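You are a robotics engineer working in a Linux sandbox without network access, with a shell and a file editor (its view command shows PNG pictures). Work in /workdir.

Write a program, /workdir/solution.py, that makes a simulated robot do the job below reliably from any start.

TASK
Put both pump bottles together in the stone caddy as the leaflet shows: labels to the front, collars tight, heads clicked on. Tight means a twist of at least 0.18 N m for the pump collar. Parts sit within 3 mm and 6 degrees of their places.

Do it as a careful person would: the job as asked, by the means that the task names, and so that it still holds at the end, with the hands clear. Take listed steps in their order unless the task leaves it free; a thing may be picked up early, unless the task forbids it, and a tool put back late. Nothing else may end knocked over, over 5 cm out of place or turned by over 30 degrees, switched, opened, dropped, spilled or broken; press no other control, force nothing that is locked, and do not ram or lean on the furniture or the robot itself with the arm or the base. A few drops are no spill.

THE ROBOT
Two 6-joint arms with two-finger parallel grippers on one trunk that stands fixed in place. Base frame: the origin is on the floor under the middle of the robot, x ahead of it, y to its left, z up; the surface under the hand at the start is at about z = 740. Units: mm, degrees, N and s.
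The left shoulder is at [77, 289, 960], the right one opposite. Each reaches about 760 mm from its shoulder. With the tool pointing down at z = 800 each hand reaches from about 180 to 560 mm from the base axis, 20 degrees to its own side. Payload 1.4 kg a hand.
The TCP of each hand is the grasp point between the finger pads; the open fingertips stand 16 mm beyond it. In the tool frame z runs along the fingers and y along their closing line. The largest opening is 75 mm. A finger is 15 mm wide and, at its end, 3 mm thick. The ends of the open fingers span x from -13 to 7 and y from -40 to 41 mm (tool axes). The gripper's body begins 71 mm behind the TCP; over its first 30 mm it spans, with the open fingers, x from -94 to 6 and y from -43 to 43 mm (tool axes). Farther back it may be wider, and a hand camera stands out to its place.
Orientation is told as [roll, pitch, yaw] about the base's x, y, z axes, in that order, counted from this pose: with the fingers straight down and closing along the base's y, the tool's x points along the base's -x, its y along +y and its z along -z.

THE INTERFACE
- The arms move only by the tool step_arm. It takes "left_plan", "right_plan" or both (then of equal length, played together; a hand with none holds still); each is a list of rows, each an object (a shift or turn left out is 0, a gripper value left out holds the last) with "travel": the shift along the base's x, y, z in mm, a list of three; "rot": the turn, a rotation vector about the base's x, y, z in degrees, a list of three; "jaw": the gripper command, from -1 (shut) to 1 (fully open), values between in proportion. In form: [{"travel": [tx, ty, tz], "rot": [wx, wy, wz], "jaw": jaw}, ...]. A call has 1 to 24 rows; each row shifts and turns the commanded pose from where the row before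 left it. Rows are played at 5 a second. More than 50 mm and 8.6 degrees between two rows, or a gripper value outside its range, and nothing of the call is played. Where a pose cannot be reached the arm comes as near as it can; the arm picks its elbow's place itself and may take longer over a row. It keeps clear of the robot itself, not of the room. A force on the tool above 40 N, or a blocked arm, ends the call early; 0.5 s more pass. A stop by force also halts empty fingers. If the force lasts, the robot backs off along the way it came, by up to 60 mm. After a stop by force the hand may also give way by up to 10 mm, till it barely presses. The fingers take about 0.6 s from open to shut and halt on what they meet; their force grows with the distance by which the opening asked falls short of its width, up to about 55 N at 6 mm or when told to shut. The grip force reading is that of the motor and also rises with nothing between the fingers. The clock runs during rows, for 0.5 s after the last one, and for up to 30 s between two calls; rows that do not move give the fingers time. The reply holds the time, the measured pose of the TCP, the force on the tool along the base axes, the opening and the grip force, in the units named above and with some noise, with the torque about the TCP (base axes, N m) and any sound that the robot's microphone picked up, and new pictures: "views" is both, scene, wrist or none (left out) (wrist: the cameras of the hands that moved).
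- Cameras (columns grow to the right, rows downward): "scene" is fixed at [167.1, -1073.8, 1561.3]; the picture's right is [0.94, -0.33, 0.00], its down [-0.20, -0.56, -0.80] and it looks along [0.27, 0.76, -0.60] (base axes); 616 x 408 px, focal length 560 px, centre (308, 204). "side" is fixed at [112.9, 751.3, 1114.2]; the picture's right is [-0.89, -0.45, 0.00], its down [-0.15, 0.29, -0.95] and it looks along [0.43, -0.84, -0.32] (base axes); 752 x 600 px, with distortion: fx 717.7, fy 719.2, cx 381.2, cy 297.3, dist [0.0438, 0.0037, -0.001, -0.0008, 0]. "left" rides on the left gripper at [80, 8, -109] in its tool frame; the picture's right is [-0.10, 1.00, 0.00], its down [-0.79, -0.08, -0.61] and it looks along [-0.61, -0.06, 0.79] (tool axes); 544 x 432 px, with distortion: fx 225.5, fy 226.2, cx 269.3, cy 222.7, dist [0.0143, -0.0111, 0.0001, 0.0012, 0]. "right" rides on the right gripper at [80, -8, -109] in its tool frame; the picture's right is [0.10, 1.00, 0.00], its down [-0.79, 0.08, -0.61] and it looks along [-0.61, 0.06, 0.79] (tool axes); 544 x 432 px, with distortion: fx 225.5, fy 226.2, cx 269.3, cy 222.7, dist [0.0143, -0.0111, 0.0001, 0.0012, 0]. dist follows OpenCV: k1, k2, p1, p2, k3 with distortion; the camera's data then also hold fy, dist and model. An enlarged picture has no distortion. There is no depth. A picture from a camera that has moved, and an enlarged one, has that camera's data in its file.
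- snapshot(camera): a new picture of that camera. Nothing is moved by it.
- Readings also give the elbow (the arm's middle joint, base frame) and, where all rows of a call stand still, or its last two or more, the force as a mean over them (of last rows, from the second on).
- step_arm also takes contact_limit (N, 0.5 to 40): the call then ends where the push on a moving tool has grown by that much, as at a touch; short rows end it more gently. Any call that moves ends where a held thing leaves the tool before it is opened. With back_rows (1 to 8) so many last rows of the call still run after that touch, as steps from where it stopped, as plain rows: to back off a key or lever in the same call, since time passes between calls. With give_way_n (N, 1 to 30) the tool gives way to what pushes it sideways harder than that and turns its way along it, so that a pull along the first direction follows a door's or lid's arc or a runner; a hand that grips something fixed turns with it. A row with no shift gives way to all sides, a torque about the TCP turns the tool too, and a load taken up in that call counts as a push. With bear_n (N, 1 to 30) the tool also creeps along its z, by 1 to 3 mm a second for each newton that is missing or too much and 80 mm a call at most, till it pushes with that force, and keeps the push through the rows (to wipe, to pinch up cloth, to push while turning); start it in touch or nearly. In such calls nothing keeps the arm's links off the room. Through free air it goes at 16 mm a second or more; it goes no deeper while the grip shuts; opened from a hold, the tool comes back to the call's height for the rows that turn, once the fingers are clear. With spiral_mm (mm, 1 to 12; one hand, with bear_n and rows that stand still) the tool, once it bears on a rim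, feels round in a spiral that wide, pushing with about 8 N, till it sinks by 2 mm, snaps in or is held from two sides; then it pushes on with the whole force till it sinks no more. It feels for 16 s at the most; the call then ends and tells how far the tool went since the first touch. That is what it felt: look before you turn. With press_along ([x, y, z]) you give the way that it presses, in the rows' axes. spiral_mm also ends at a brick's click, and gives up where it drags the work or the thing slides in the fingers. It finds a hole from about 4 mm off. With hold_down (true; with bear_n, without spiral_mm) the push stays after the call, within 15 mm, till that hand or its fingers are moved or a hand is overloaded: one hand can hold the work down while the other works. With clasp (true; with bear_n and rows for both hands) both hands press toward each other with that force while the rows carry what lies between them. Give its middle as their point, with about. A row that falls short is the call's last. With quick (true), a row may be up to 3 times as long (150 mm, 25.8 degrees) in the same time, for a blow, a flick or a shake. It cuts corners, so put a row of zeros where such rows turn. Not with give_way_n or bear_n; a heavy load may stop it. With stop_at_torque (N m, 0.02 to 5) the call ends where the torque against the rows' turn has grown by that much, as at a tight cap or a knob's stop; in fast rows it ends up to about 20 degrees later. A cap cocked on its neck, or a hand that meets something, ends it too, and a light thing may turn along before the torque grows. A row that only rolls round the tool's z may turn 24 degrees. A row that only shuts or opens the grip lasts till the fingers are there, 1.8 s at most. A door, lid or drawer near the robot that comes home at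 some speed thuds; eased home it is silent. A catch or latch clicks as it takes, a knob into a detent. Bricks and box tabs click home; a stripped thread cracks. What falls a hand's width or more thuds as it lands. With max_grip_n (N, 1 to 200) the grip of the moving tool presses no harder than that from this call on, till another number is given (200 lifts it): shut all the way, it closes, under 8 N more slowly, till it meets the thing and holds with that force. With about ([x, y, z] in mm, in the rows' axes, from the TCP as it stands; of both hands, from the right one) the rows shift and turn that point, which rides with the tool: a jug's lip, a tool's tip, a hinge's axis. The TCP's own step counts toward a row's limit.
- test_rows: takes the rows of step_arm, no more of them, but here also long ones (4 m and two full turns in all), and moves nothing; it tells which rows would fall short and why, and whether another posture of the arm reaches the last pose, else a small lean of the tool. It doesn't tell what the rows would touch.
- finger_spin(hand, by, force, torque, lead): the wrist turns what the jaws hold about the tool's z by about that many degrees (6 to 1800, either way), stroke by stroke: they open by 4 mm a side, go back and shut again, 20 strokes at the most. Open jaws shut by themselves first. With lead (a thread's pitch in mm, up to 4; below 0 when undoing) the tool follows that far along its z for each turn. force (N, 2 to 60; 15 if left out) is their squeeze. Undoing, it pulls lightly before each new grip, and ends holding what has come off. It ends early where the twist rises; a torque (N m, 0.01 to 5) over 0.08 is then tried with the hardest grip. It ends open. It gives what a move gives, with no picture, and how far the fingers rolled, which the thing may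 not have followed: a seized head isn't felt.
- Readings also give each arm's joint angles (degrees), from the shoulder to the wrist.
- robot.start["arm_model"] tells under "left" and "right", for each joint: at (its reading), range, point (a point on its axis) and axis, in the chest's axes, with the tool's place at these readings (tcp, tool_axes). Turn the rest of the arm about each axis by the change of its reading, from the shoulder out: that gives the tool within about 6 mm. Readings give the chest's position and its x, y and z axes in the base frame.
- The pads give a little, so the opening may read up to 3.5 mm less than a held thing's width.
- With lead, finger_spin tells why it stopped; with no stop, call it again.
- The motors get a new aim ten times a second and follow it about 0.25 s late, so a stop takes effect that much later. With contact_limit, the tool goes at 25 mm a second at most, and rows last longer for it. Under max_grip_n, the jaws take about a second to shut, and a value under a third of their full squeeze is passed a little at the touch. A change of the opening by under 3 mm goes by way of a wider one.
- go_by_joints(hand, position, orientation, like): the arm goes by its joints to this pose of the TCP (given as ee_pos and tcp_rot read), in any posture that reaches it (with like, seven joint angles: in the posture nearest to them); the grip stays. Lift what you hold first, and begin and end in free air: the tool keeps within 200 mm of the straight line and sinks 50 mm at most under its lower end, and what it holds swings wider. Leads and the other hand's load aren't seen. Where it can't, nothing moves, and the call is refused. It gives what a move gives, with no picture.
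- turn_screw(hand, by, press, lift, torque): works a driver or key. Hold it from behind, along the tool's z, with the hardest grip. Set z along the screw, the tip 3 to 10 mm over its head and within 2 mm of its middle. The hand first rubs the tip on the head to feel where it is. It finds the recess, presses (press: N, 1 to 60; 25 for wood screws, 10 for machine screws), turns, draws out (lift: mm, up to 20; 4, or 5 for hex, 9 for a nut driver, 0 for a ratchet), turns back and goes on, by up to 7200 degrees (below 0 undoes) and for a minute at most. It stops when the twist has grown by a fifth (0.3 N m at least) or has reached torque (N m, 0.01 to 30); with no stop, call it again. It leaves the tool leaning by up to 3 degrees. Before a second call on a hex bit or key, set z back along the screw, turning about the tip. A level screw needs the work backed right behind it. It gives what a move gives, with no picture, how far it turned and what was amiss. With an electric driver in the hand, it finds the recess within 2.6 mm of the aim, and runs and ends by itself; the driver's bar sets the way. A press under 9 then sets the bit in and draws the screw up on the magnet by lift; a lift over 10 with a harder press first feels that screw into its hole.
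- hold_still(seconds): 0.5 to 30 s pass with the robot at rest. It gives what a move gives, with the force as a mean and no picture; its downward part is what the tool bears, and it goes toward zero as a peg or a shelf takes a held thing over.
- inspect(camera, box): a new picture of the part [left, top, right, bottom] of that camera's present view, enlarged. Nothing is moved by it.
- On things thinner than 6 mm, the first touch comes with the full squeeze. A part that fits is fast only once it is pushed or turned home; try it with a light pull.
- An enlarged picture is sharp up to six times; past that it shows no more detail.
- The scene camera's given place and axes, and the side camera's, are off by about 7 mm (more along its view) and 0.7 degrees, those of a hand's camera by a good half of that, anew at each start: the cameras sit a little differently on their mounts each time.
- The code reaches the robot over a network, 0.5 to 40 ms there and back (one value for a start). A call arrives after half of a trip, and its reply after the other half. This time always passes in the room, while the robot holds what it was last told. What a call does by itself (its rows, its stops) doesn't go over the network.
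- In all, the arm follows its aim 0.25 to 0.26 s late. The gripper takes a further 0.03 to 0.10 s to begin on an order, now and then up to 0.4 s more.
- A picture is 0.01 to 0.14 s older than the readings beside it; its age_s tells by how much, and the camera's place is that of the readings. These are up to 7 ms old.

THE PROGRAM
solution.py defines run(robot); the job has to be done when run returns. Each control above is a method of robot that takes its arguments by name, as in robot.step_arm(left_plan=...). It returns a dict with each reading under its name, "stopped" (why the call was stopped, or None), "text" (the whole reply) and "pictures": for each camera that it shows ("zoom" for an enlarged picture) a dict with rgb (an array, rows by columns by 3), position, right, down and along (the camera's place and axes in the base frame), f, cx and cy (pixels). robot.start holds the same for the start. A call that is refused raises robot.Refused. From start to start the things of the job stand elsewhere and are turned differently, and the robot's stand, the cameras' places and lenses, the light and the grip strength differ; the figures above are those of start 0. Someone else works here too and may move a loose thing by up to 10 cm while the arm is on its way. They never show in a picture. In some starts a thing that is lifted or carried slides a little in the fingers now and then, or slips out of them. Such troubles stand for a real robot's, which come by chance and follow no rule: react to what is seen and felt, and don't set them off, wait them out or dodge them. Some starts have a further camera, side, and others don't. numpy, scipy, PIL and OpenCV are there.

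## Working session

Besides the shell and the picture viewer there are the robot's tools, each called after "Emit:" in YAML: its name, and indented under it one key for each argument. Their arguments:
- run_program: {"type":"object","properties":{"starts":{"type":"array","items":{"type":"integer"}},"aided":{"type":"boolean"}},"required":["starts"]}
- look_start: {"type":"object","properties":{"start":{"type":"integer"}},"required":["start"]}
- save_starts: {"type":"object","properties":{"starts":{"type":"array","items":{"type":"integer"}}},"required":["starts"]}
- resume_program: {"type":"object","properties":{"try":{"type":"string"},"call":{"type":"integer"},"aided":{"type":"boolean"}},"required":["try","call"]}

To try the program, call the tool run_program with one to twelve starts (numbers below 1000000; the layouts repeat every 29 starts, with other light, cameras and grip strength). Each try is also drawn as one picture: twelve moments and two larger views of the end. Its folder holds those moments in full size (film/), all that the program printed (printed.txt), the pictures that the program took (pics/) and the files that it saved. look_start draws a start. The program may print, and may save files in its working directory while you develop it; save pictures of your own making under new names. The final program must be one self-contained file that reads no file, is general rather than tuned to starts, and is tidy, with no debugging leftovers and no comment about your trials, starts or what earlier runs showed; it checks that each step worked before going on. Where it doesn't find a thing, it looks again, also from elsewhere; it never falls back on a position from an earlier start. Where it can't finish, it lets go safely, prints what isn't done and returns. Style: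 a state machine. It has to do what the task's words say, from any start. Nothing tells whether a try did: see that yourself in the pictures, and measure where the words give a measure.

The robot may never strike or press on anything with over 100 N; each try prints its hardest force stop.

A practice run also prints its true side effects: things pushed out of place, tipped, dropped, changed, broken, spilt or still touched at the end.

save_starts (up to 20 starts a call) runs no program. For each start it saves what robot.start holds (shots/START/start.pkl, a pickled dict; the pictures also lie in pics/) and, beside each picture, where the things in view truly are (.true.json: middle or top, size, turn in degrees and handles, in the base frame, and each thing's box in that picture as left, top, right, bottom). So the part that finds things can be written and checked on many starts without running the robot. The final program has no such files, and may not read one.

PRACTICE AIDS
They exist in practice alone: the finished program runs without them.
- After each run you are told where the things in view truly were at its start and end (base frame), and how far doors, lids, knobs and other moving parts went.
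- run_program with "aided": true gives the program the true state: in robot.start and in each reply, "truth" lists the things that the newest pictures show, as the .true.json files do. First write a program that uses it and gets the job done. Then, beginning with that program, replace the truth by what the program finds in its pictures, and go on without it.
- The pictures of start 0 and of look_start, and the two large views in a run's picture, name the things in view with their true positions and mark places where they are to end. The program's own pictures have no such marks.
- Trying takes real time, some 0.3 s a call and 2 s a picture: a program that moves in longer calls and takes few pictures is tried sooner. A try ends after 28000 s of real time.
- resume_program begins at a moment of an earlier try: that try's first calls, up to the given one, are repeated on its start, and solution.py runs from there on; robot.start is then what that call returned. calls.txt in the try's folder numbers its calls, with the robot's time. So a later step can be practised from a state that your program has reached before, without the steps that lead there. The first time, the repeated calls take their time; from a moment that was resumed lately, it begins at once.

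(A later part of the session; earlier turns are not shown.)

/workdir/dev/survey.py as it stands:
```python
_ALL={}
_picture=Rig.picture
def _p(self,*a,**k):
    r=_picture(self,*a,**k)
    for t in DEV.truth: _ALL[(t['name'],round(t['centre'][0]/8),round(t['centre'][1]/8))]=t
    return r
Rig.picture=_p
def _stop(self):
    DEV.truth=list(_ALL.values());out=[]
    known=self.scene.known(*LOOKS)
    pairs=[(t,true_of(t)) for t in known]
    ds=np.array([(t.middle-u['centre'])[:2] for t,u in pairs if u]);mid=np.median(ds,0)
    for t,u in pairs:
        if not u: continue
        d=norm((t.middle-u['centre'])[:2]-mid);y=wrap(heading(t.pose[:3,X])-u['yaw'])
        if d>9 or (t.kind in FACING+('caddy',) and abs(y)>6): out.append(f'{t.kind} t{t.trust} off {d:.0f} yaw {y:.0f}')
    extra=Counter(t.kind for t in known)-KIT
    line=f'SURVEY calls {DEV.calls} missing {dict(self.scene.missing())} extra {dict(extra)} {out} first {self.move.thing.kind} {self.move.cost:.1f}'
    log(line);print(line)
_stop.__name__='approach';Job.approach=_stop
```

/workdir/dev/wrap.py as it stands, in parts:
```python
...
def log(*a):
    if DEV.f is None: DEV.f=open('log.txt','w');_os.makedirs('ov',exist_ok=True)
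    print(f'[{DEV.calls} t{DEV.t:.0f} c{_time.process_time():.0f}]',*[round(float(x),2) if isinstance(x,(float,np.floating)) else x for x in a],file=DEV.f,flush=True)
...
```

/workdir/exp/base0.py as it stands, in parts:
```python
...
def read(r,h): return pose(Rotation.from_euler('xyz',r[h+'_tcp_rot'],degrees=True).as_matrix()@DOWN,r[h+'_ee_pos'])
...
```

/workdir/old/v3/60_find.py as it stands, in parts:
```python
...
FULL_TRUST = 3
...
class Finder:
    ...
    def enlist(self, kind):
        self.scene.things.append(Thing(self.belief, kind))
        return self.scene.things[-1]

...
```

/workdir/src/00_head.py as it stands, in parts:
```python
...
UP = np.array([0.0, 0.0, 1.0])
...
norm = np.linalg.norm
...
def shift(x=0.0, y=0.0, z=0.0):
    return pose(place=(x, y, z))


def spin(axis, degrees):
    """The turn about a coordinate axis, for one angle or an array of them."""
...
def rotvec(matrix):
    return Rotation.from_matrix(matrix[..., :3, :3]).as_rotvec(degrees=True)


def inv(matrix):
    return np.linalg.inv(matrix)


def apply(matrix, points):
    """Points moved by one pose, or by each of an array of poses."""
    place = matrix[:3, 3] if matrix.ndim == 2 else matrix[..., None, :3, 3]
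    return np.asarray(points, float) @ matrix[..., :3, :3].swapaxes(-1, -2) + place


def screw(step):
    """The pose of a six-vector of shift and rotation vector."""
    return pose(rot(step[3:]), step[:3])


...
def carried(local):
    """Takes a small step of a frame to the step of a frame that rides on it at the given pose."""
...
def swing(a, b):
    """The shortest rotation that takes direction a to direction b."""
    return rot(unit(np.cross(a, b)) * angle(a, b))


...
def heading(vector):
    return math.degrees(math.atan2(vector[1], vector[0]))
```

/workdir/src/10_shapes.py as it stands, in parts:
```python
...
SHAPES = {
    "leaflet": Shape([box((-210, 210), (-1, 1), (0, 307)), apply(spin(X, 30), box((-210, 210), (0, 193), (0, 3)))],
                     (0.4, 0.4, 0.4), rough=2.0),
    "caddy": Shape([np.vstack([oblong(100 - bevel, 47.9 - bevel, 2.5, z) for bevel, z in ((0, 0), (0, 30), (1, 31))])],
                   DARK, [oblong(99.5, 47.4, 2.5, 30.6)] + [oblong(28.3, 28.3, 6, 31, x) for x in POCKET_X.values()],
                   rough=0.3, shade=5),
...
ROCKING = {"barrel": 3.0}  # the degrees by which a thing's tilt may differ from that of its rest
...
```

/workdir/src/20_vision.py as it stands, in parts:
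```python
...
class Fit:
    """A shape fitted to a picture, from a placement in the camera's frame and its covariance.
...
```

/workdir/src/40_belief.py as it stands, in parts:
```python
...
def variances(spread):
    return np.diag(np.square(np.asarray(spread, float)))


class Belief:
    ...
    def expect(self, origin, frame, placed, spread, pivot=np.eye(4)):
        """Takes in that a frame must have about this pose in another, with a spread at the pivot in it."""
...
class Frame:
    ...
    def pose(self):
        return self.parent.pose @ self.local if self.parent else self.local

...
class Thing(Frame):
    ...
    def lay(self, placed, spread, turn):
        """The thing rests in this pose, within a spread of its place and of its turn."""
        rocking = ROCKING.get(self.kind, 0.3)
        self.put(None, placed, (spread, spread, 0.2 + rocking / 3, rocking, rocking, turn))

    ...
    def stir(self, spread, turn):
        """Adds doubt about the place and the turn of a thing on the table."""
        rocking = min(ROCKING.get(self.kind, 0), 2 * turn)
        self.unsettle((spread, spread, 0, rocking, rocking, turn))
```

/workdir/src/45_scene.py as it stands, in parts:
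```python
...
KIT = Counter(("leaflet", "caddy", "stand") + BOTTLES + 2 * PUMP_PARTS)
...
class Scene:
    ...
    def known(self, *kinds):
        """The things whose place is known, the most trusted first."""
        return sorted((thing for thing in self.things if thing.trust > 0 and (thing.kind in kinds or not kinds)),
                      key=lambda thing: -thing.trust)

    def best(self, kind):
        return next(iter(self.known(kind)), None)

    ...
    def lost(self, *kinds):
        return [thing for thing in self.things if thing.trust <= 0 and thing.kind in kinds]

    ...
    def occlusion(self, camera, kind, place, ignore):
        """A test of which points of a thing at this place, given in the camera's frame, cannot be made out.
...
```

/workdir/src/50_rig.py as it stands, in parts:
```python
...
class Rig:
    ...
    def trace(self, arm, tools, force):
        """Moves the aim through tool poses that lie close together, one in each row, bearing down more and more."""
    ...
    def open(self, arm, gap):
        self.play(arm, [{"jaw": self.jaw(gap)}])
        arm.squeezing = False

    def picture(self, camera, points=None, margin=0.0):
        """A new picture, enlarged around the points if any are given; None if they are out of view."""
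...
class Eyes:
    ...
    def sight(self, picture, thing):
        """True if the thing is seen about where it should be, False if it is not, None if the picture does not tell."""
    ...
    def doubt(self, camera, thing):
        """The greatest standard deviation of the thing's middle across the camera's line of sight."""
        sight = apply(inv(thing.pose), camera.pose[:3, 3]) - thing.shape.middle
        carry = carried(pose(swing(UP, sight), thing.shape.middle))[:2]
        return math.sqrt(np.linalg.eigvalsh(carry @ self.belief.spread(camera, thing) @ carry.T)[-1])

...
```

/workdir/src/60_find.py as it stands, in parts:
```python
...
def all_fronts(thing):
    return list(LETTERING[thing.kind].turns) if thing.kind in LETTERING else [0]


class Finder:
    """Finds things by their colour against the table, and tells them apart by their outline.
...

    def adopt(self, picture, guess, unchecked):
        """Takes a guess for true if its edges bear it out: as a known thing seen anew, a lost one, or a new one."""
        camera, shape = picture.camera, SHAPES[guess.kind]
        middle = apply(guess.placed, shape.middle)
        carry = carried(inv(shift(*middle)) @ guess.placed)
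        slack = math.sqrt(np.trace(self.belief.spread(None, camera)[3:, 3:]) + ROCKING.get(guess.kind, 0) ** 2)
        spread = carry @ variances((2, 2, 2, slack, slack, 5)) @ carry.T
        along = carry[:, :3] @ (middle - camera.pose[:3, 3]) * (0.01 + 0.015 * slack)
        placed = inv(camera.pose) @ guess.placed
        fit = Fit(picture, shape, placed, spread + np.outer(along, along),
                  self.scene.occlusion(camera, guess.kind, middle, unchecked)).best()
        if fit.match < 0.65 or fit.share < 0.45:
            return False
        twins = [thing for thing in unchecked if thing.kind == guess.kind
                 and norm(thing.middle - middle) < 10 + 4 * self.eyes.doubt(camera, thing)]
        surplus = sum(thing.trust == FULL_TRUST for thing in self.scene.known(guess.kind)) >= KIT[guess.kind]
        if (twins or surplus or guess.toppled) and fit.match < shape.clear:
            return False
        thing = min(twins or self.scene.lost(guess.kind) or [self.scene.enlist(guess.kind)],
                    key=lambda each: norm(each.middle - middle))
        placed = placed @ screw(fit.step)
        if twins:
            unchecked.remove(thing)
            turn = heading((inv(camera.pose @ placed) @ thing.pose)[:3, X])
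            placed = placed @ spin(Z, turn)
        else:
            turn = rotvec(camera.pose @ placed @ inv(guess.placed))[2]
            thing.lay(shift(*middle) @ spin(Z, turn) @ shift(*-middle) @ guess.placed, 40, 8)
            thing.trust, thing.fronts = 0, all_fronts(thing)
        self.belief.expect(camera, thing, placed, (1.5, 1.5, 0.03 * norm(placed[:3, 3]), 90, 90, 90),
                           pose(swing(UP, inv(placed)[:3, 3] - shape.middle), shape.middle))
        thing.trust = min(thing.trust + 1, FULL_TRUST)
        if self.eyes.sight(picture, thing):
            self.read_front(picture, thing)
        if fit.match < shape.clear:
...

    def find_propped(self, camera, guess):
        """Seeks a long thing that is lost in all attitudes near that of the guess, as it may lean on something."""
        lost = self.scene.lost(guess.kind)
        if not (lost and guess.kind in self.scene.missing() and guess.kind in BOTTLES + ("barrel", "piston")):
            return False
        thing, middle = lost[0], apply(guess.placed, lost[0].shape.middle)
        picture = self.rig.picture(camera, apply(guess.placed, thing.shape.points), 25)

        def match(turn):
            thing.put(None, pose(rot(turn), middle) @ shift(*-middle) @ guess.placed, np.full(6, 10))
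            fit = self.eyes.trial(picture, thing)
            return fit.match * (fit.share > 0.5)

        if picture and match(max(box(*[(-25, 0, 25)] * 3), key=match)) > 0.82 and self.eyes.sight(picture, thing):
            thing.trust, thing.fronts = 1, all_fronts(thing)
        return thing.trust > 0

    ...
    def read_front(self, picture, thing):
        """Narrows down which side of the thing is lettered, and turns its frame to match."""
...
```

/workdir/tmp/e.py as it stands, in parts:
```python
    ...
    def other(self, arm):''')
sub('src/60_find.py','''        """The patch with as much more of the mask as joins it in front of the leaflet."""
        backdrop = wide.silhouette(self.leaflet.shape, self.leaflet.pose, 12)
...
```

```bash
cd /workdir && cat src/40_belief.py src/45_scene.py
```

```text
# ---------------------------------------------------------------------------- belief

WOBBLE = np.array([0.8, 0.8, 0.8, 0.25, 0.25, 0.25])
WOBBLE_RANGE = 50.0


def variances(spread):
    return np.diag(np.square(np.asarray(spread, float)))


class Belief:
    """An error-state Kalman filter over a tree of frames."""

    def __init__(self):
        self.frames, self.covariance = [], np.zeros((0, 0))

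    def enrol(self, frame, spread):
        first = len(self.covariance)
        self.frames.append(frame)
        self.covariance = np.pad(self.covariance, (0, 6))
        self.covariance[first:, first:] = variances(spread)
        return slice(first, first + 6)

    def between(self, origin, frame):
        """The pose of a frame seen from another (None is the room), and its slopes by the state."""
        if origin is None:
            return frame.pose, frame.slopes()
        placed = inv(origin.pose) @ frame.pose
        return placed, frame.slopes() - carried(placed) @ origin.slopes()

    def spread(self, origin, frame):
        slopes = self.between(origin, frame)[1]
        return slopes @ self.covariance @ slopes.T

    def absorb(self, origin, frame, step, information, floor):
        """Takes in a best estimate of the pose between two frames, made with a prior widened by the floor."""
        placed, slopes = self.between(origin, frame)
        shared = self.covariance @ slopes.T
        spread = slopes @ shared
        loose = inv(spread + floor)
        aim = placed @ screw(spread @ loose @ step)
        for _ in range(3):
            change = shared @ loose @ step
            for other in self.frames:
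                other.nudge(change[other.block])
            step = unscrew(inv(frame.pose) @ origin.pose @ aim)
        self.covariance -= shared @ information @ inv(np.eye(6) + (spread + floor) @ information) @ shared.T
        self.covariance = (self.covariance + self.covariance.T) / 2

    def expect(self, origin, frame, placed, spread, pivot=np.eye(4)):
        """Takes in that a frame must have about this pose in another, with a spread at the pivot in it."""
        floor = 1e-4 * np.eye(6)
        information = carried(pivot).T @ inv(variances(spread)) @ carried(pivot)
        miss = unscrew(inv(frame.pose) @ origin.pose @ placed)
        step = np.linalg.solve(information + inv(self.spread(origin, frame) + floor), information @ miss)
        self.absorb(origin, frame, step, information, floor)


class Frame:
    """A pose in a parent frame (None is the room) that is known within some spread."""

    def __init__(self, belief, parent, local, spread):
        self.belief, self.parent, self.local = belief, parent, local
        self.block = belief.enrol(self, spread)

    @property
    def pose(self):
        return self.parent.pose @ self.local if self.parent else self.local

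    def own_slopes(self):
        return np.eye(6)

    def slopes(self):
        """The step of this frame, in its own axes, per unit of each state."""
        slopes = np.zeros((6, len(self.belief.covariance)))
        slopes[:, self.block] = self.own_slopes()
        return slopes + carried(self.local) @ self.parent.slopes() if self.parent else slopes

    def nudge(self, step):
        self.local = self.local @ screw(step)

    def loosen(self, spread, axes=None):
        """Adds doubt, in the frame's own axes or along and about those of the given pose."""
        carry = np.eye(6) if axes is None else carried(inv(axes) @ self.pose)
        self.belief.covariance[self.block, self.block] += carry @ variances(spread) @ carry.T

    def fade(self, keep):
        self.belief.covariance[self.block] *= keep
        self.belief.covariance[:, self.block] *= keep

    def attach(self, parent):
        """From now on the frame rides on this parent, from where it is."""
        self.local, slopes = self.belief.between(parent, self)
        self.parent = parent
        covariance = self.belief.covariance
        covariance[self.block] = slopes @ covariance
        covariance[:, self.block] = covariance @ slopes.T


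class Linkage(Frame):
    """The chain of joints from shoulder to tool; its states are the errors of the joint readings."""

    def __init__(self, belief, parent, joints):
        self.joints, self.offsets = joints, np.zeros(6)
        super().__init__(belief, parent, forward(joints), (0.8, 0.8, 1.2, 2.2, 2.2, 2.2))

    def own_slopes(self):
        steps = inv(self.local) @ forward(self.joints + self.offsets + 0.1 * np.eye(6))
        return 10 * np.c_[steps[:, :3, 3], rotvec(steps)].T

    def nudge(self, step):
        self.offsets = self.offsets + step
        self.bend(self.joints)

    def bend(self, joints):
        self.joints, self.local = joints, forward(joints + self.offsets)


class Camera(Frame):
    def __init__(self, belief, parent, local, spread, name, data):
        super().__init__(belief, parent, local, spread)
        self.name, self.f, self.centre = name, data["f"], np.array([data["cx"], data["cy"]])
        self.size = np.array(np.shape(data["rgb"])[1::-1])


class Arm:
    """An arm as its motors read it, and where its tool and its camera are believed to be.

    Overbend is how much more its wrist has been felt to be bent than it reads.
    """

    def __init__(self, belief, name, start):
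        self.name, self.gap, self.held, self.squeezing = name, start[name + "_finger_gap"], None, False
        self.shoulder = shift(*SHOULDER[name])
        self.rest = np.array([10.0 * SIDE[name], -20, 115, 75, 0, 0])
        read, picture = self.reading(start), start["pictures"][name]
        self.mount = inv(read) @ camera_pose(picture)
        self.base = Frame(belief, None, self.shoulder, (6, 6, 6, 0.8, 0.8, 0.8))
        self.linkage = Linkage(belief, self.base, inverse(inv(self.shoulder) @ read))
        self.wobble = Frame(belief, self.linkage, np.eye(4), WOBBLE)
        self.tool = Frame(belief, self.wobble, np.eye(4), (2, 2, 2, 0.6, 0.6, 0.6))
        self.camera = Camera(belief, self.tool, self.mount, (3.5, 3.5, 4.5, 0.35, 0.35, 0.35), name, picture)
        self.aim, self.overbend = self.joints, 0.0

    @property
    def joints(self):
        return self.linkage.joints

    def reading(self, reply):
        turn = Rotation.from_euler("xyz", reply[self.name + "_tcp_rot"], degrees=True).as_matrix()
        return pose(turn, reply[self.name + "_ee_pos"]) @ TOOL_DOWN

    def follow(self, read):
        """Takes a new reading of the tool; what was learnt about the old posture alone fades."""
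        joints = inverse(inv(self.shoulder) @ read)
        keep = math.exp(-norm(joints - self.joints) / WOBBLE_RANGE)
        self.linkage.bend(joints)
        self.wobble.local = screw(keep * unscrew(self.wobble.local))
        self.wobble.fade(keep)
        self.wobble.loosen(WOBBLE * math.sqrt(1 - keep * keep))

    def tool_at(self, joints):
        return self.base.pose @ forward(joints + self.linkage.offsets) @ (self.wobble.local @ self.tool.local)

    def joints_for(self, tools):
        return inverse(inv(self.base.pose) @ tools @ inv(self.wobble.local @ self.tool.local)) - self.linkage.offsets

    def leeway(self, joints):
        """Degrees left to the nearest joint limit; a nearly straight elbow counts by the reach that is left."""
        bend = elbow_bend(joints)
        wrist = WRIST_STOP - joints[..., 3] - max(self.linkage.offsets[3] + 2.5, self.overbend) * stop_gain(joints)
        reach = np.minimum(0.0196 * bend ** 2 - 1, 0.44 * bend)
        return np.min([np.minimum(joints - LOWEST, HIGHEST - joints).min(-1), wrist, reach], axis=0)

    def feel_stop(self):
        """A wrist that stays well behind its aim, not far from its stop, is taken to have met it."""
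        overbend = (WRIST_STOP - self.joints[3]) / stop_gain(self.joints)
        if self.aim[3] - self.joints[3] > 2.5 and overbend < 9:
            self.overbend = max(self.overbend, overbend + 1)

    def lag(self):
        """How far the tool is from where it is aimed."""
        return norm((forward(self.joints) - forward(self.aim))[:3, 3])

    def outlines(self):
        """The shapes of the hand with their poses."""
        tool = self.tool.pose
        fingers = [(shape, tool @ shift(y=side * self.gap / 2)) for side, shape in FINGER_SHAPES.items()]
        return [(GRIPPER_SHAPE, tool), *fingers]

    def berth(self, joints):
        """The room round the hand that the robot does not let its other arm enter, as an obstacle."""
        return self.tool_at(joints), [post(105, -235, 80)]

    def link_balls(self, joints):
        chain = links(joints + self.linkage.offsets)
        return np.concatenate([place_balls(self.base.pose @ link, balls) for link, balls in zip(chain, LINK_BALLS)], -2)

    def balls(self, joints, gap, cargo=None):
        balls = hand_balls(round(gap))
        if cargo:
            balls = np.vstack([balls, place_balls(cargo.local, cargo.balls)])
        return np.concatenate([place_balls(self.tool_at(joints), balls), self.link_balls(joints)], -2)


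class Thing(Frame):
    """A thing of the job. Its origin is at its foot, z is its axis and -y its front.

    trust counts the looks that found it against those that did not. fronts are the turns about its axis
    at which its lettered side may yet be.
    """

    def __init__(self, belief, kind):
        super().__init__(belief, None, np.eye(4), np.zeros(6))
        self.kind, self.shape, self.blocks = kind, SHAPES[kind], BLOCKS[kind]
        self.trust, self.fronts = 0, [0]
        balls = []
        for block in self.blocks:
            half = min(block.half_x, block.half_y)
            radius = block.corner + math.hypot(half - block.corner, block.half_y - block.corner)
            levels = np.linspace(block.foot, block.top, 3 + int((block.top - block.foot) / max(radius, 10)))
            along = np.linspace(half - block.half_x, block.half_x - half, round(block.half_x / half))
            balls += [(x, block.y, z, radius) for z in levels[1:-1] for x in along]
        self.balls = np.array(balls)

    @property
    def middle(self):
        return apply(self.pose, self.shape.middle)

    @property
    def is_read(self):
        return len(self.fronts) == 1

    def put(self, parent, local, spread):
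        """Forgets where the thing was. The spread is along and about the room's axes, at its middle."""
        self.parent, self.local = parent, local
        self.fade(0)
        self.unsettle(spread)

    def lay(self, placed, spread, turn):
        """The thing rests in this pose, within a spread of its place and of its turn."""
        rocking = ROCKING.get(self.kind, 0.3)
        self.put(None, placed, (spread, spread, 0.2 + rocking / 3, rocking, rocking, turn))

    def settled(self):
        """The way of resting that is nearest to the present attitude, and the attitude that goes with it."""
        rolls = spin(Z, np.arange(0, 360, ROLL_STEPS.get(self.kind, 1)))
        downs = apply(pose(self.pose) @ rolls, unit(RESTS[self.kind]))
        roll, way = np.unravel_index(downs[..., 2].argmin(), downs.shape[:2])
        return RESTS[self.kind][way], pose(swing(downs[roll, way], -UP) @ self.pose[:3, :3])

    def turn_frame(self, degrees):
        """Turns the frame about the axis without moving the thing."""
        carry, covariance = carried(spin(Z, degrees)), self.belief.covariance
        self.local = self.local @ spin(Z, degrees)
        covariance[self.block] = carry @ covariance[self.block]
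        covariance[:, self.block] = covariance[:, self.block] @ carry.T

    def unsettle(self, spread):
        self.loosen(spread, shift(*self.middle))

    def stir(self, spread, turn):
        """Adds doubt about the place and the turn of a thing on the table."""
        rocking = min(ROCKING.get(self.kind, 0), 2 * turn)
        self.unsettle((spread, spread, 0, rocking, rocking, turn))


# ---------------------------------------------------------------------------- the scene

BOTTLES = ("amber", "green")
PUMP_PARTS = ("barrel", "spring", "piston", "collar", "head")
DARK_KINDS = ("caddy", "collar", "head")
KIT = Counter(("leaflet", "caddy", "stand") + BOTTLES + 2 * PUMP_PARTS)
TRUNK = (np.eye(4), [Block(160, 500, 0, 0, 850)])
FINISHED_BOTTLE = BOTTLE_BLOCKS + [post(21, 96, 170)]
POCKET_FLOOR = 8.0
FULL_TRUST = 3


class Scene:
    """The arms, the cameras and the things, with what hides or blocks what."""

    def __init__(self, start):
        self.belief = belief = Belief()
        self.arms = [Arm(belief, name, start) for name in HANDS]
        self.fixed_cameras = [Camera(belief, None, camera_pose(data), (6, 6, 12, 0.6, 0.6, 0.6), name, data)
                              for name, data in start["pictures"].items() if name in ("scene", "side")]
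        self.things, self.stand_home = [], None
        self.pockets = {side: Frame(belief, None, shift(x=POCKET_X[side], z=POCKET_FLOOR), np.zeros(6))
                        for side in BOTTLES}

    def enlist(self, kind):
        self.things.append(Thing(self.belief, kind))
        return self.things[-1]

    def weed(self):
        """Of two like things that would fill the same space, forgets the one that is trusted less."""
        for thing, double in itertools.combinations([each for each in self.known() if each.parent is None], 2):
            if double.kind == thing.kind and norm(double.middle - thing.middle) < thing.shape.radius / 2:
                double.trust = 0

    def anchor(self):
        """Ties the pockets to the caddy, and notes where the stand belongs once it is found."""
        for pocket in self.pockets.values():
            pocket.parent = self.best("caddy") or pocket.parent
        stand = self.best("stand")
        if stand and stand.trust > 1 and not self.stand_home:
            self.stand_home = Frame(self.belief, stand, np.eye(4), np.zeros(6))
            self.stand_home.attach(None)

    def known(self, *kinds):
        """The things whose place is known, the most trusted first."""
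        return sorted((thing for thing in self.things if thing.trust > 0 and (thing.kind in kinds or not kinds)),
                      key=lambda thing: -thing.trust)

    def best(self, kind):
        return next(iter(self.known(kind)), None)

    def unread(self):
        """The upright things whose lettered side is not yet known."""
        return [thing for thing in self.known()
                if not thing.is_read and thing.pose[Z, Z] > 0.9 and thing is self.best(thing.kind)]

    def loose(self, *kinds):
        return [thing for thing in self.known(*kinds or ("stand",) + BOTTLES + PUMP_PARTS) if thing.parent is None]

    def lost(self, *kinds):
        return [thing for thing in self.things if thing.trust <= 0 and thing.kind in kinds]

    def missing(self):
        return KIT - Counter(thing.kind for thing in self.known())

    def stand_turn(self, placed):
        """How far the long axis of the stand, in this pose, is turned from the way it belongs."""
        turn = angle(placed[:3, X], (self.stand_home or self.best("stand")).pose[:3, X])
        return min(turn, 180 - turn)

    def stand_goal(self):
        """The pose to which the stand has to go back; None if it is there."""
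        stand = self.best("stand")
        if not (stand and self.stand_home):
            return None
        home = self.stand_home.pose
        home = home @ spin(Z, 180 * (angle(home[:3, X], stand.pose[:3, X]) > 90))
        return home if norm(unscrew(inv(home) @ stand.pose)) > 22 else None

    def level_under(self, point):
        """The height of the caddy's top if that is under the point, else of the table."""
        caddy, block = self.best("caddy"), BLOCKS["caddy"][0]
        return TABLE + block.top * bool(caddy and block_distance(apply(inv(caddy.pose), point) * (1, 1, 0), block) <= 0)

    def other(self, arm):
        return self.arms[arm is self.arms[0]]

    def occlusion(self, camera, kind, place, ignore):
        """A test of which points of a thing at this place, given in the camera's frame, cannot be made out.

        The outline of a dark thing is lost in front of other dark things as well as behind them.
        """
        back = inv(camera.pose)
        middle = apply(back, place)
        dark = kind in DARK_KINDS
        covers = [(other.shape, other.pose, 1.0, dark and other.kind in DARK_KINDS)
                  for other in self.known() if other not in ignore]
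        balls = np.zeros((0, 4))
        for arm in self.arms:
            covers += [(shape, placed, 1.0 if camera is arm.camera else 3.0, dark) for shape, placed in arm.outlines()]
            if camera is not arm.camera:
                covers.append((CAMERA_SHAPE, arm.tool.pose, 0.0, dark))
                balls = np.vstack([balls, place_balls(back, arm.link_balls(arm.joints))])
        near = []
        for shape, placed, grow, behind in covers:
            centre = apply(back @ placed, shape.middle)
            size = sum(math.asin(min(1, radius / norm(place))) for radius, place
                       in ((shape.radius, centre), (SHAPES[kind].radius + 20, middle)))
            if angle(centre, middle) * DEG < size:
                near.append((shape, inv(back @ placed), grow, 3 * behind))

        def hidden(points, outer=True):
            reach = np.clip(points @ balls[:, :3].T / (points * points).sum(1, keepdims=True), 0, 1)
            result = (norm(reach[..., None] * points[:, None] - balls[:, :3], axis=2) < balls[:, 3]).any(1)
            for shape, into, grow, beyond in near:
                result |= shape.hides(into[:3, 3], apply(into, (1 + beyond * outer) * points), grow)
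            return result

        return hidden

    def obstacles(self, ignore=()):
        return [TRUNK] + [(thing.pose, thing.blocks) for thing in self.known() if thing not in ignore]

    def lasting(self):
        """The obstacles that are there to stay, now or later."""
        reserved = [(pocket, FINISHED_BOTTLE) for pocket in self.pockets.values()]
        reserved += [(thing, thing.blocks) for thing in self.known("leaflet", "caddy")]
        reserved.append((self.stand_home, BLOCKS["stand"]))
        return [TRUNK] + [(frame.pose, blocks) for frame, blocks in reserved if frame]

    @staticmethod
    def distances(balls, obstacles, table=TABLE):
        """The distance of each ball to the table or the nearest obstacle, as far as that is under 40 mm."""
        flat = balls.reshape(-1, 4)
        points, radii = np.ascontiguousarray(flat[:, :3]), flat[:, 3]
        room = points[:, 2] - table - radii
        squares = (points * points).sum(1)
        for placed, blocks in obstacles:
            size = max(norm([b.half_x, b.half_y + abs(b.y), max(b.top, -b.foot)]) for b in blocks)
            origin = placed[:3, 3]
            near = np.flatnonzero(squares - 2 * points @ origin + origin @ origin < (size + 40 + radii) ** 2)
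            if len(near):
                local = apply(inv(placed), points[near])
                for block in blocks:
                    room[near] = np.minimum(room[near], block_distance(local, block) - radii[near])
        return room.reshape(balls.shape[:-1])
```

```bash
cd /workdir && cp -r src old/v15 && grep -n "sure\b\|\.clear =\|self.sure" src/10_shapes.py src/20_vision.py && sed -n '/^class Fit/,$p' src/20_vision.py
```

```text
src/10_shapes.py:53:    sure = 0.6  # the part of its outline that has to be found where it is expected
src/10_shapes.py:86:    detail, tries, worth, sure, clear, phases = 0.55, 16, 100, 0.74, 0.74, np.arange(0, 360, 45.0)
src/20_vision.py:135:    def measure(self, reach):
src/20_vision.py:252:        offsets, strength = trace.measure(reach)
class Fit:
    """A shape fitted to a picture, from a placement in the camera's frame and its covariance.

    step is the change to that placement and information what the picture tells about it. share is
    the part of the outline that is in view, and match the part of that on which an edge was found.
    """

    def __init__(self, picture, shape, placed, spread, hidden):
        self.picture, self.shape, self.placed, self.spread, self.hidden = picture, shape, placed, spread, hidden
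        self.scale = picture.f / max(apply(placed, shape.middle)[2], 40)
        self.noise = math.hypot(0.4, shape.rough * self.scale)
        self.step, self.information, self.match, self.share, self.surprise = np.zeros(6), None, 0.0, 0.0, 0.0
        self.count, self.phase = CONTOUR_POINTS, 0.0
        self.retrace()
        self.count = int(CONTOUR_POINTS * np.clip(0.7 * CONTOUR_POINTS / (len(self.trace.outer) + 1), 1, 4))

    def best(self):
        """The best fit that is reached from the most promising starts; a middling one serves as a start itself."""
        best = self
        for start in self.starts()[:self.shape.tries] if self.retrace() else ():
            best = max(best, copy.copy(self).refine(*start), key=Fit.merit)
            if best.match > 0.88:
                return best
        if best.match < 0.4:
            return best
        again = copy.copy(best).refine(best.phase, best.step, 2 * self.shape.detail * self.scale)
        return max(best, again, key=Fit.merit)

    def spun(self):
        """The fits that are reached from this one after all turns about the shape's axis."""
        loose = copy.copy(self)
        loose.spread = self.spread + variances((0, 0, 0, 0, 0, 5))
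        return [copy.copy(loose).refine(phase, self.step, 3 * self.scale) for phase in range(0, 360, 10)]

    def spout(self):
        """The points of a head's spout that were found less those that were not, as a part of its outline."""
        jutting = self.trace.outer & (self.trace.radii > 19)
        return self.match and (2 * self.found[jutting].sum() - jutting.sum()) / self.trace.outer.sum()

    def merit(self):
        return self.match - 0.005 * self.surprise

    def refine(self, phase, step, first):
        self.phase, self.step = phase, step
        last = max(2.0, 2.5 * self.noise)
        first = max(first, 1.5 * last)
        for reach in [first, first, *np.geomspace(first, last, 2 + int(2.2 * math.log(first / last)))]:
            if not self.retrace():
                self.match = 0.0
                break
            self.improve(reach)
        return self

    def retrace(self):
        placed = self.placed @ screw(self.step)
        self.trace = Trace(self.picture, self.shape, placed, self.phase, self.hidden, self.count)
        self.share = self.trace.share
        return self.trace.outer.sum() >= 15

    def starts(self):
        """Slides the contour to its best match, at each phase and at steps along its most doubtful warp.

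        Returns for each the phase, the step and how far the points may still be off, the best first.
        """
        middles = self.picture.pixels(np.array([apply(self.placed @ screw(step), self.shape.middle)
                                                for step in 0.1 * np.eye(7, 6)]))
        drift = 10 * (middles[:6] - middles[6]).T
        across = drift @ self.spread @ drift.T
        gain = self.spread @ drift.T @ inv(across)
        warps = (np.eye(6) - gain @ drift) @ np.linalg.cholesky(self.spread)
        effects = self.trace.slopes @ warps / math.sqrt(len(self.trace.outer))
        _, strays, ways = np.linalg.svd(effects, full_matrices=False)
        reach, detail = 3.5 * math.sqrt(np.linalg.eigvalsh(across)[1]), self.shape.detail * self.scale
        stride = max(1.5, min(max(norm(strays), 3 * self.noise), detail), reach / 28)
        steps = np.arange(-math.ceil(reach / stride), math.ceil(reach / stride) + 1) * stride
        shifts = np.stack(np.meshgrid(steps, steps), -1).reshape(-1, 2)
        odds = (shifts @ inv(across) * shifts).sum(1)
        blurred = self.picture.showing(cv2.GaussianBlur(self.picture.smooth, (0, 0), 0.35 * stride))
        extent = min(int(4 * strays[0] / stride), 3)
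        options = []
        for phase, warp in itertools.product(self.shape.phases, np.arange(-extent, extent + 1) * 3 / (extent + 0.7)):
            self.phase, self.step = phase, warp * warps @ ways[0]
            near = odds + warp ** 2 < 13
            if self.retrace():
                values = self.trace.sweep(blurred, shifts[near], stride) * (1 - 0.006 * (odds[near] + warp ** 2))
                options.append((values.max(), phase, self.step + gain @ shifts[near][values.argmax()]))
        off = min(max(2 * stride, 2.5 * norm(strays[1:]), 0.6 * detail), 3 * detail, 40)
        return [(phase, step, off) for _, phase, step in sorted(options, key=lambda option: -option[0])]

    def improve(self, reach):
        """A robust Gauss-Newton step; the seventh unknown is how much the outline seems swollen."""
        trace = self.trace
        offsets, strength = trace.measure(reach)
        slopes = np.c_[trace.slopes, trace.outer]
        prior = np.zeros((7, 7))
        prior[:6, :6], prior[6, 6] = inv(self.spread), (0.5 * self.noise) ** -2
        trust = strength / (strength + 0.08) * np.where(trace.outer, 1, 0.4)
        trust *= self.shape.worth / math.sqrt(CONTOUR_POINTS * self.count) / max(self.noise, 0.25 * reach) ** 2
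        change = np.zeros(7)
        for width in (0.9, 0.6, 0.5):
            weights = trust / (1 + ((offsets - slopes @ change) / (width * reach)) ** 2) ** 2
            normal = slopes.T @ (slopes * weights[:, None])
            change = np.linalg.solve(normal + prior, slopes.T @ (weights * offsets) - prior[:, :6] @ self.step)
        self.step = self.step + change[:6]
        self.information = normal[:6, :6] - np.outer(normal[6, :6], normal[6, :6]) / (normal[6, 6] + prior[6, 6])
        self.found = (abs(offsets - slopes @ change) < 2 * self.noise) & (strength > 0.05)
        self.match = self.found[trace.outer].mean()
        self.surprise = self.step @ prior[:6, :6] @ self.step
```

```bash
cd /workdir && sed -n 50,58p src/10_shapes.py && cat > tmp/s.py <<'EOF'
from dev.sub import *
sub('src/60_find.py',
'''        """Takes a guess for true if its edges bear it out: as a known thing seen anew, a lost one, or a new one."""
''',
'''        """Takes a guess for true if its edges bear it out: as a known thing seen anew, a lost one, or a new one.

        A known thing keeps its turn, unless its outline fits much worse so.
        """
''',
'''        placed = inv(camera.pose) @ guess.placed
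        fit = Fit(picture, shape, placed, spread + np.outer(along, along),
                  self.scene.occlusion(camera, guess.kind, middle, unchecked)).best()
''',
'''        placed, hidden = inv(camera.pose) @ guess.placed, self.scene.occlusion(camera, guess.kind, middle, unchecked)
        fit = Fit(picture, shape, placed, spread + np.outer(along, along), hidden).best()
''',
'''        if twins:
            unchecked.remove(thing)
            turn = heading((inv(camera.pose @ placed) @ thing.pose)[:3, X])
            placed = placed @ spin(Z, turn)
        else:
''',
'''        kept = placed @ spin(Z, heading((inv(camera.pose @ placed) @ thing.pose)[:3, X]))
        if twins:
            unchecked.remove(thing)
        if twins and Fit(picture, shape, kept, variances((1, 1, 1, 1, 1, 5)), hidden).best().match > fit.match - 0.15:
            placed = kept
        else:
''')
EOF
python -m tmp.s; ls src; grep -n "adopt" dev/*.py | head; dev/B dev/survey.py; python dev/lint.py | grep -v "unused local"
```

```text
    detail = 2.5  # the longest step by which it may be sought
    tries = 3  # from how many starts it is fitted
    worth = 30  # the number of independent points on its contour
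    sure = 0.6  # the part of its outline that has to be found where it is expected
    clear = 0.8  # the same, where its place is in doubt
    phases = (0.0,)

    def __init__(self, pieces, tint, marks=(), rough=0.15, either=0.2, shade=-1.0):
        self.solids = [Solid(piece) for piece in pieces]
00_head.py
10_shapes.py
20_vision.py
30_arm.py
40_belief.py
45_scene.py
50_rig.py
55_plan.py
60_find.py
70_job.py
2895 lines
unused globals {'run'}
attrs never stored ['as_rotvec', 'equations', 'as_matrix', '_replace', 'from_matrix', 'neighbors', 'Refused', 'simplices', 'from_euler', 'step_arm', 'go_by_joints', 'nsimplex', 'snapshot', 'inspect', 'as_euler']
attrs never loaded []
lines 2762 >120: 0 >130: 0 max 120
```

```bash
cd /workdir && cat > tmp/s.py <<'EOF'
import re
p='src/60_find.py'
s=open(p).read()
a=s.index('    def adopt(self, picture, guess, unchecked):')
b=s.index('    def find_propped(')
s=s[:a]+'''    def rough_fit(self, picture, kind, placed, ignore):
        """The fit of a kind of thing from a pose that is right across the view, but less so along it and in turn."""
        camera, middle = picture.camera, apply(placed, SHAPES[kind].middle)
        carry = carried(inv(shift(*middle)) @ placed)
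        slack = math.sqrt(np.trace(self.belief.spread(None, camera)[3:, 3:]) + ROCKING.get(kind, 0) ** 2)
        spread = carry @ variances((2, 2, 2, slack, slack, 5)) @ carry.T
        along = carry[:, :3] @ (middle - camera.pose[:3, 3]) * (0.01 + 0.015 * slack)
        return Fit(picture, SHAPES[kind], inv(camera.pose) @ placed, spread + np.outer(along, along),
                   self.scene.occlusion(camera, kind, middle, ignore)).best()

    def adopt(self, picture, guess, unchecked):
        """Takes a guess for true if its edges bear it out: as a known thing seen anew, a lost one, or a new one.

        A known thing keeps its attitude, unless its outline fits much worse so.
        """
        camera, shape = picture.camera, SHAPES[guess.kind]
        middle = apply(guess.placed, shape.middle)
        fit = self.rough_fit(picture, guess.kind, guess.placed, unchecked)
        if fit.match < 0.65 or fit.share < 0.45:
            return False
        twins = [thing for thing in unchecked if thing.kind == guess.kind
                 and norm(thing.middle - middle) < 10 + 4 * self.eyes.doubt(camera, thing)]
        surplus = sum(thing.trust == FULL_TRUST for thing in self.scene.known(guess.kind)) >= KIT[guess.kind]
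        if (twins or surplus or guess.toppled) and fit.match < shape.clear:
            return False
        thing = min(twins or self.scene.lost(guess.kind) or [self.scene.enlist(guess.kind)],
                    key=lambda each: norm(each.middle - middle))
        kept = twins and self.rough_fit(picture, guess.kind, shift(*middle - thing.middle) @ thing.pose, unchecked)
        if twins:
            unchecked.remove(thing)
        if kept and kept.match > fit.match - 0.15:
            fit = kept
        else:
            turn = rotvec(guess.placed @ screw(fit.step) @ inv(guess.placed))[2]
            thing.lay(shift(*middle) @ spin(Z, turn) @ shift(*-middle) @ guess.placed, 40, 8)
            thing.trust, thing.fronts = 0, all_fronts(thing)
        placed = fit.placed @ screw(fit.step)
        self.belief.expect(camera, thing, placed, (1.5, 1.5, 0.03 * norm(placed[:3, 3]), 90, 90, 90),
                           pose(swing(UP, inv(placed)[:3, 3] - shape.middle), shape.middle))
        thing.trust = min(thing.trust + 1, FULL_TRUST)
        if self.eyes.sight(picture, thing):
            self.read_front(picture, thing)
        if fit.match < shape.clear:
            thing.stir(0.08 * shape.radius, 3)
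        return True

'''+s[b:]
open(p,'w').write(s)
EOF
python -m tmp.s; cat dev/B; cat dev/survey.py; ls dev; grep -n "lay\b\|\.lay" dev/debug.py dev/*.py | head
```

```text
#!/bin/bash
cd /workdir; python dev/build.py dev/wrap.py dev/state.py dev/trace.py "$@"
_ALL={}
_picture=Rig.picture
def _p(self,*a,**k):
    r=_picture(self,*a,**k)
    for t in DEV.truth: _ALL[(t['name'],round(t['centre'][0]/8),round(t['centre'][1]/8))]=t
    return r
Rig.picture=_p
def _stop(self):
    DEV.truth=list(_ALL.values());out=[]
    known=self.scene.known(*LOOKS)
    pairs=[(t,true_of(t)) for t in known]
    ds=np.array([(t.middle-u['centre'])[:2] for t,u in pairs if u]);mid=np.median(ds,0)
    for t,u in pairs:
        if not u: continue
        d=norm((t.middle-u['centre'])[:2]-mid);y=wrap(heading(t.pose[:3,X])-u['yaw'])
        if d>9 or (t.kind in FACING+('caddy',) and abs(y)>6): out.append(f'{t.kind} t{t.trust} off {d:.0f} yaw {y:.0f}')
    extra=Counter(t.kind for t in known)-KIT
    line=f'SURVEY calls {DEV.calls} missing {dict(self.scene.missing())} extra {dict(extra)} {out} first {self.move.thing.kind} {self.move.cost:.1f}'
    log(line);print(line)
_stop.__name__='approach';Job.approach=_stop
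B
L
R
aid.py
build.py
errs.py
fake.py
fault.py
faults.json
layouts.py
ld.py
lg.py
lib.py
lint.py
mon.sh
mont.py
ov.sh
ovs.py
params.json
params.py
shapefit.py
springs.py
state.py
sub.py
survey.py
t.py
t1.py
top.py
trace.py
truecam.py
truecam2.py
wrap.py
yaw.py
dev/fault.py:4:_carry=Job.carry;_play=Rig.play
dev/fault.py:11:def _fplay(self,arm,rows,**o):
dev/fault.py:13:    if not (f and arm.held): return _play(self,arm,rows,**o)
dev/fault.py:16:    if len(rows)>1: _play(self,arm,rows[:-1])
dev/fault.py:18:    _play(self,arm,rows[-1:]+[{},{},{}]);_play(self,arm,[{'jaw':-1.0}]);arm.aim=arm.joints
dev/fault.py:21:Rig.play=_fplay
dev/t1.py:1:# replay of the survey runs through the filter
dev/top.py:3:from dev.layouts import layout
dev/wrap.py:29:def overlay(picture,fit,label,coil=False):
dev/wrap.py:39:    if DEV.pics: log('  fit',label,'step',fit.step,f'scale {fit.scale:.1f}');cv2.imwrite(f'ov/{DEV.n:03d}.jpg',overlay(picture,fit,label),[1,88])grep: dev/debug.py: No such file or directory
```

```bash
cd /workdir && sed -i 's/shift(\*middle - thing.middle) @ thing.pose, unchecked)/shift(*(middle - thing.middle)) @ thing.pose, unchecked)/' src/60_find.py && cat >> dev/wrap.py <<'EOF'

_rough=Finder.rough_fit
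def _rf(self,picture,kind,placed,ignore):
    r=_rough(self,picture,kind,placed,ignore);log(f'   rough {kind} m{r.match:.2f} s{r.share:.2f}');return r
Finder.rough_fit=_rf
EOF
dev/B dev/survey.py; python dev/lint.py | tail -1
```

```text
2905 lines
lines 2767 >120: 0 >130: 0 max 120
```

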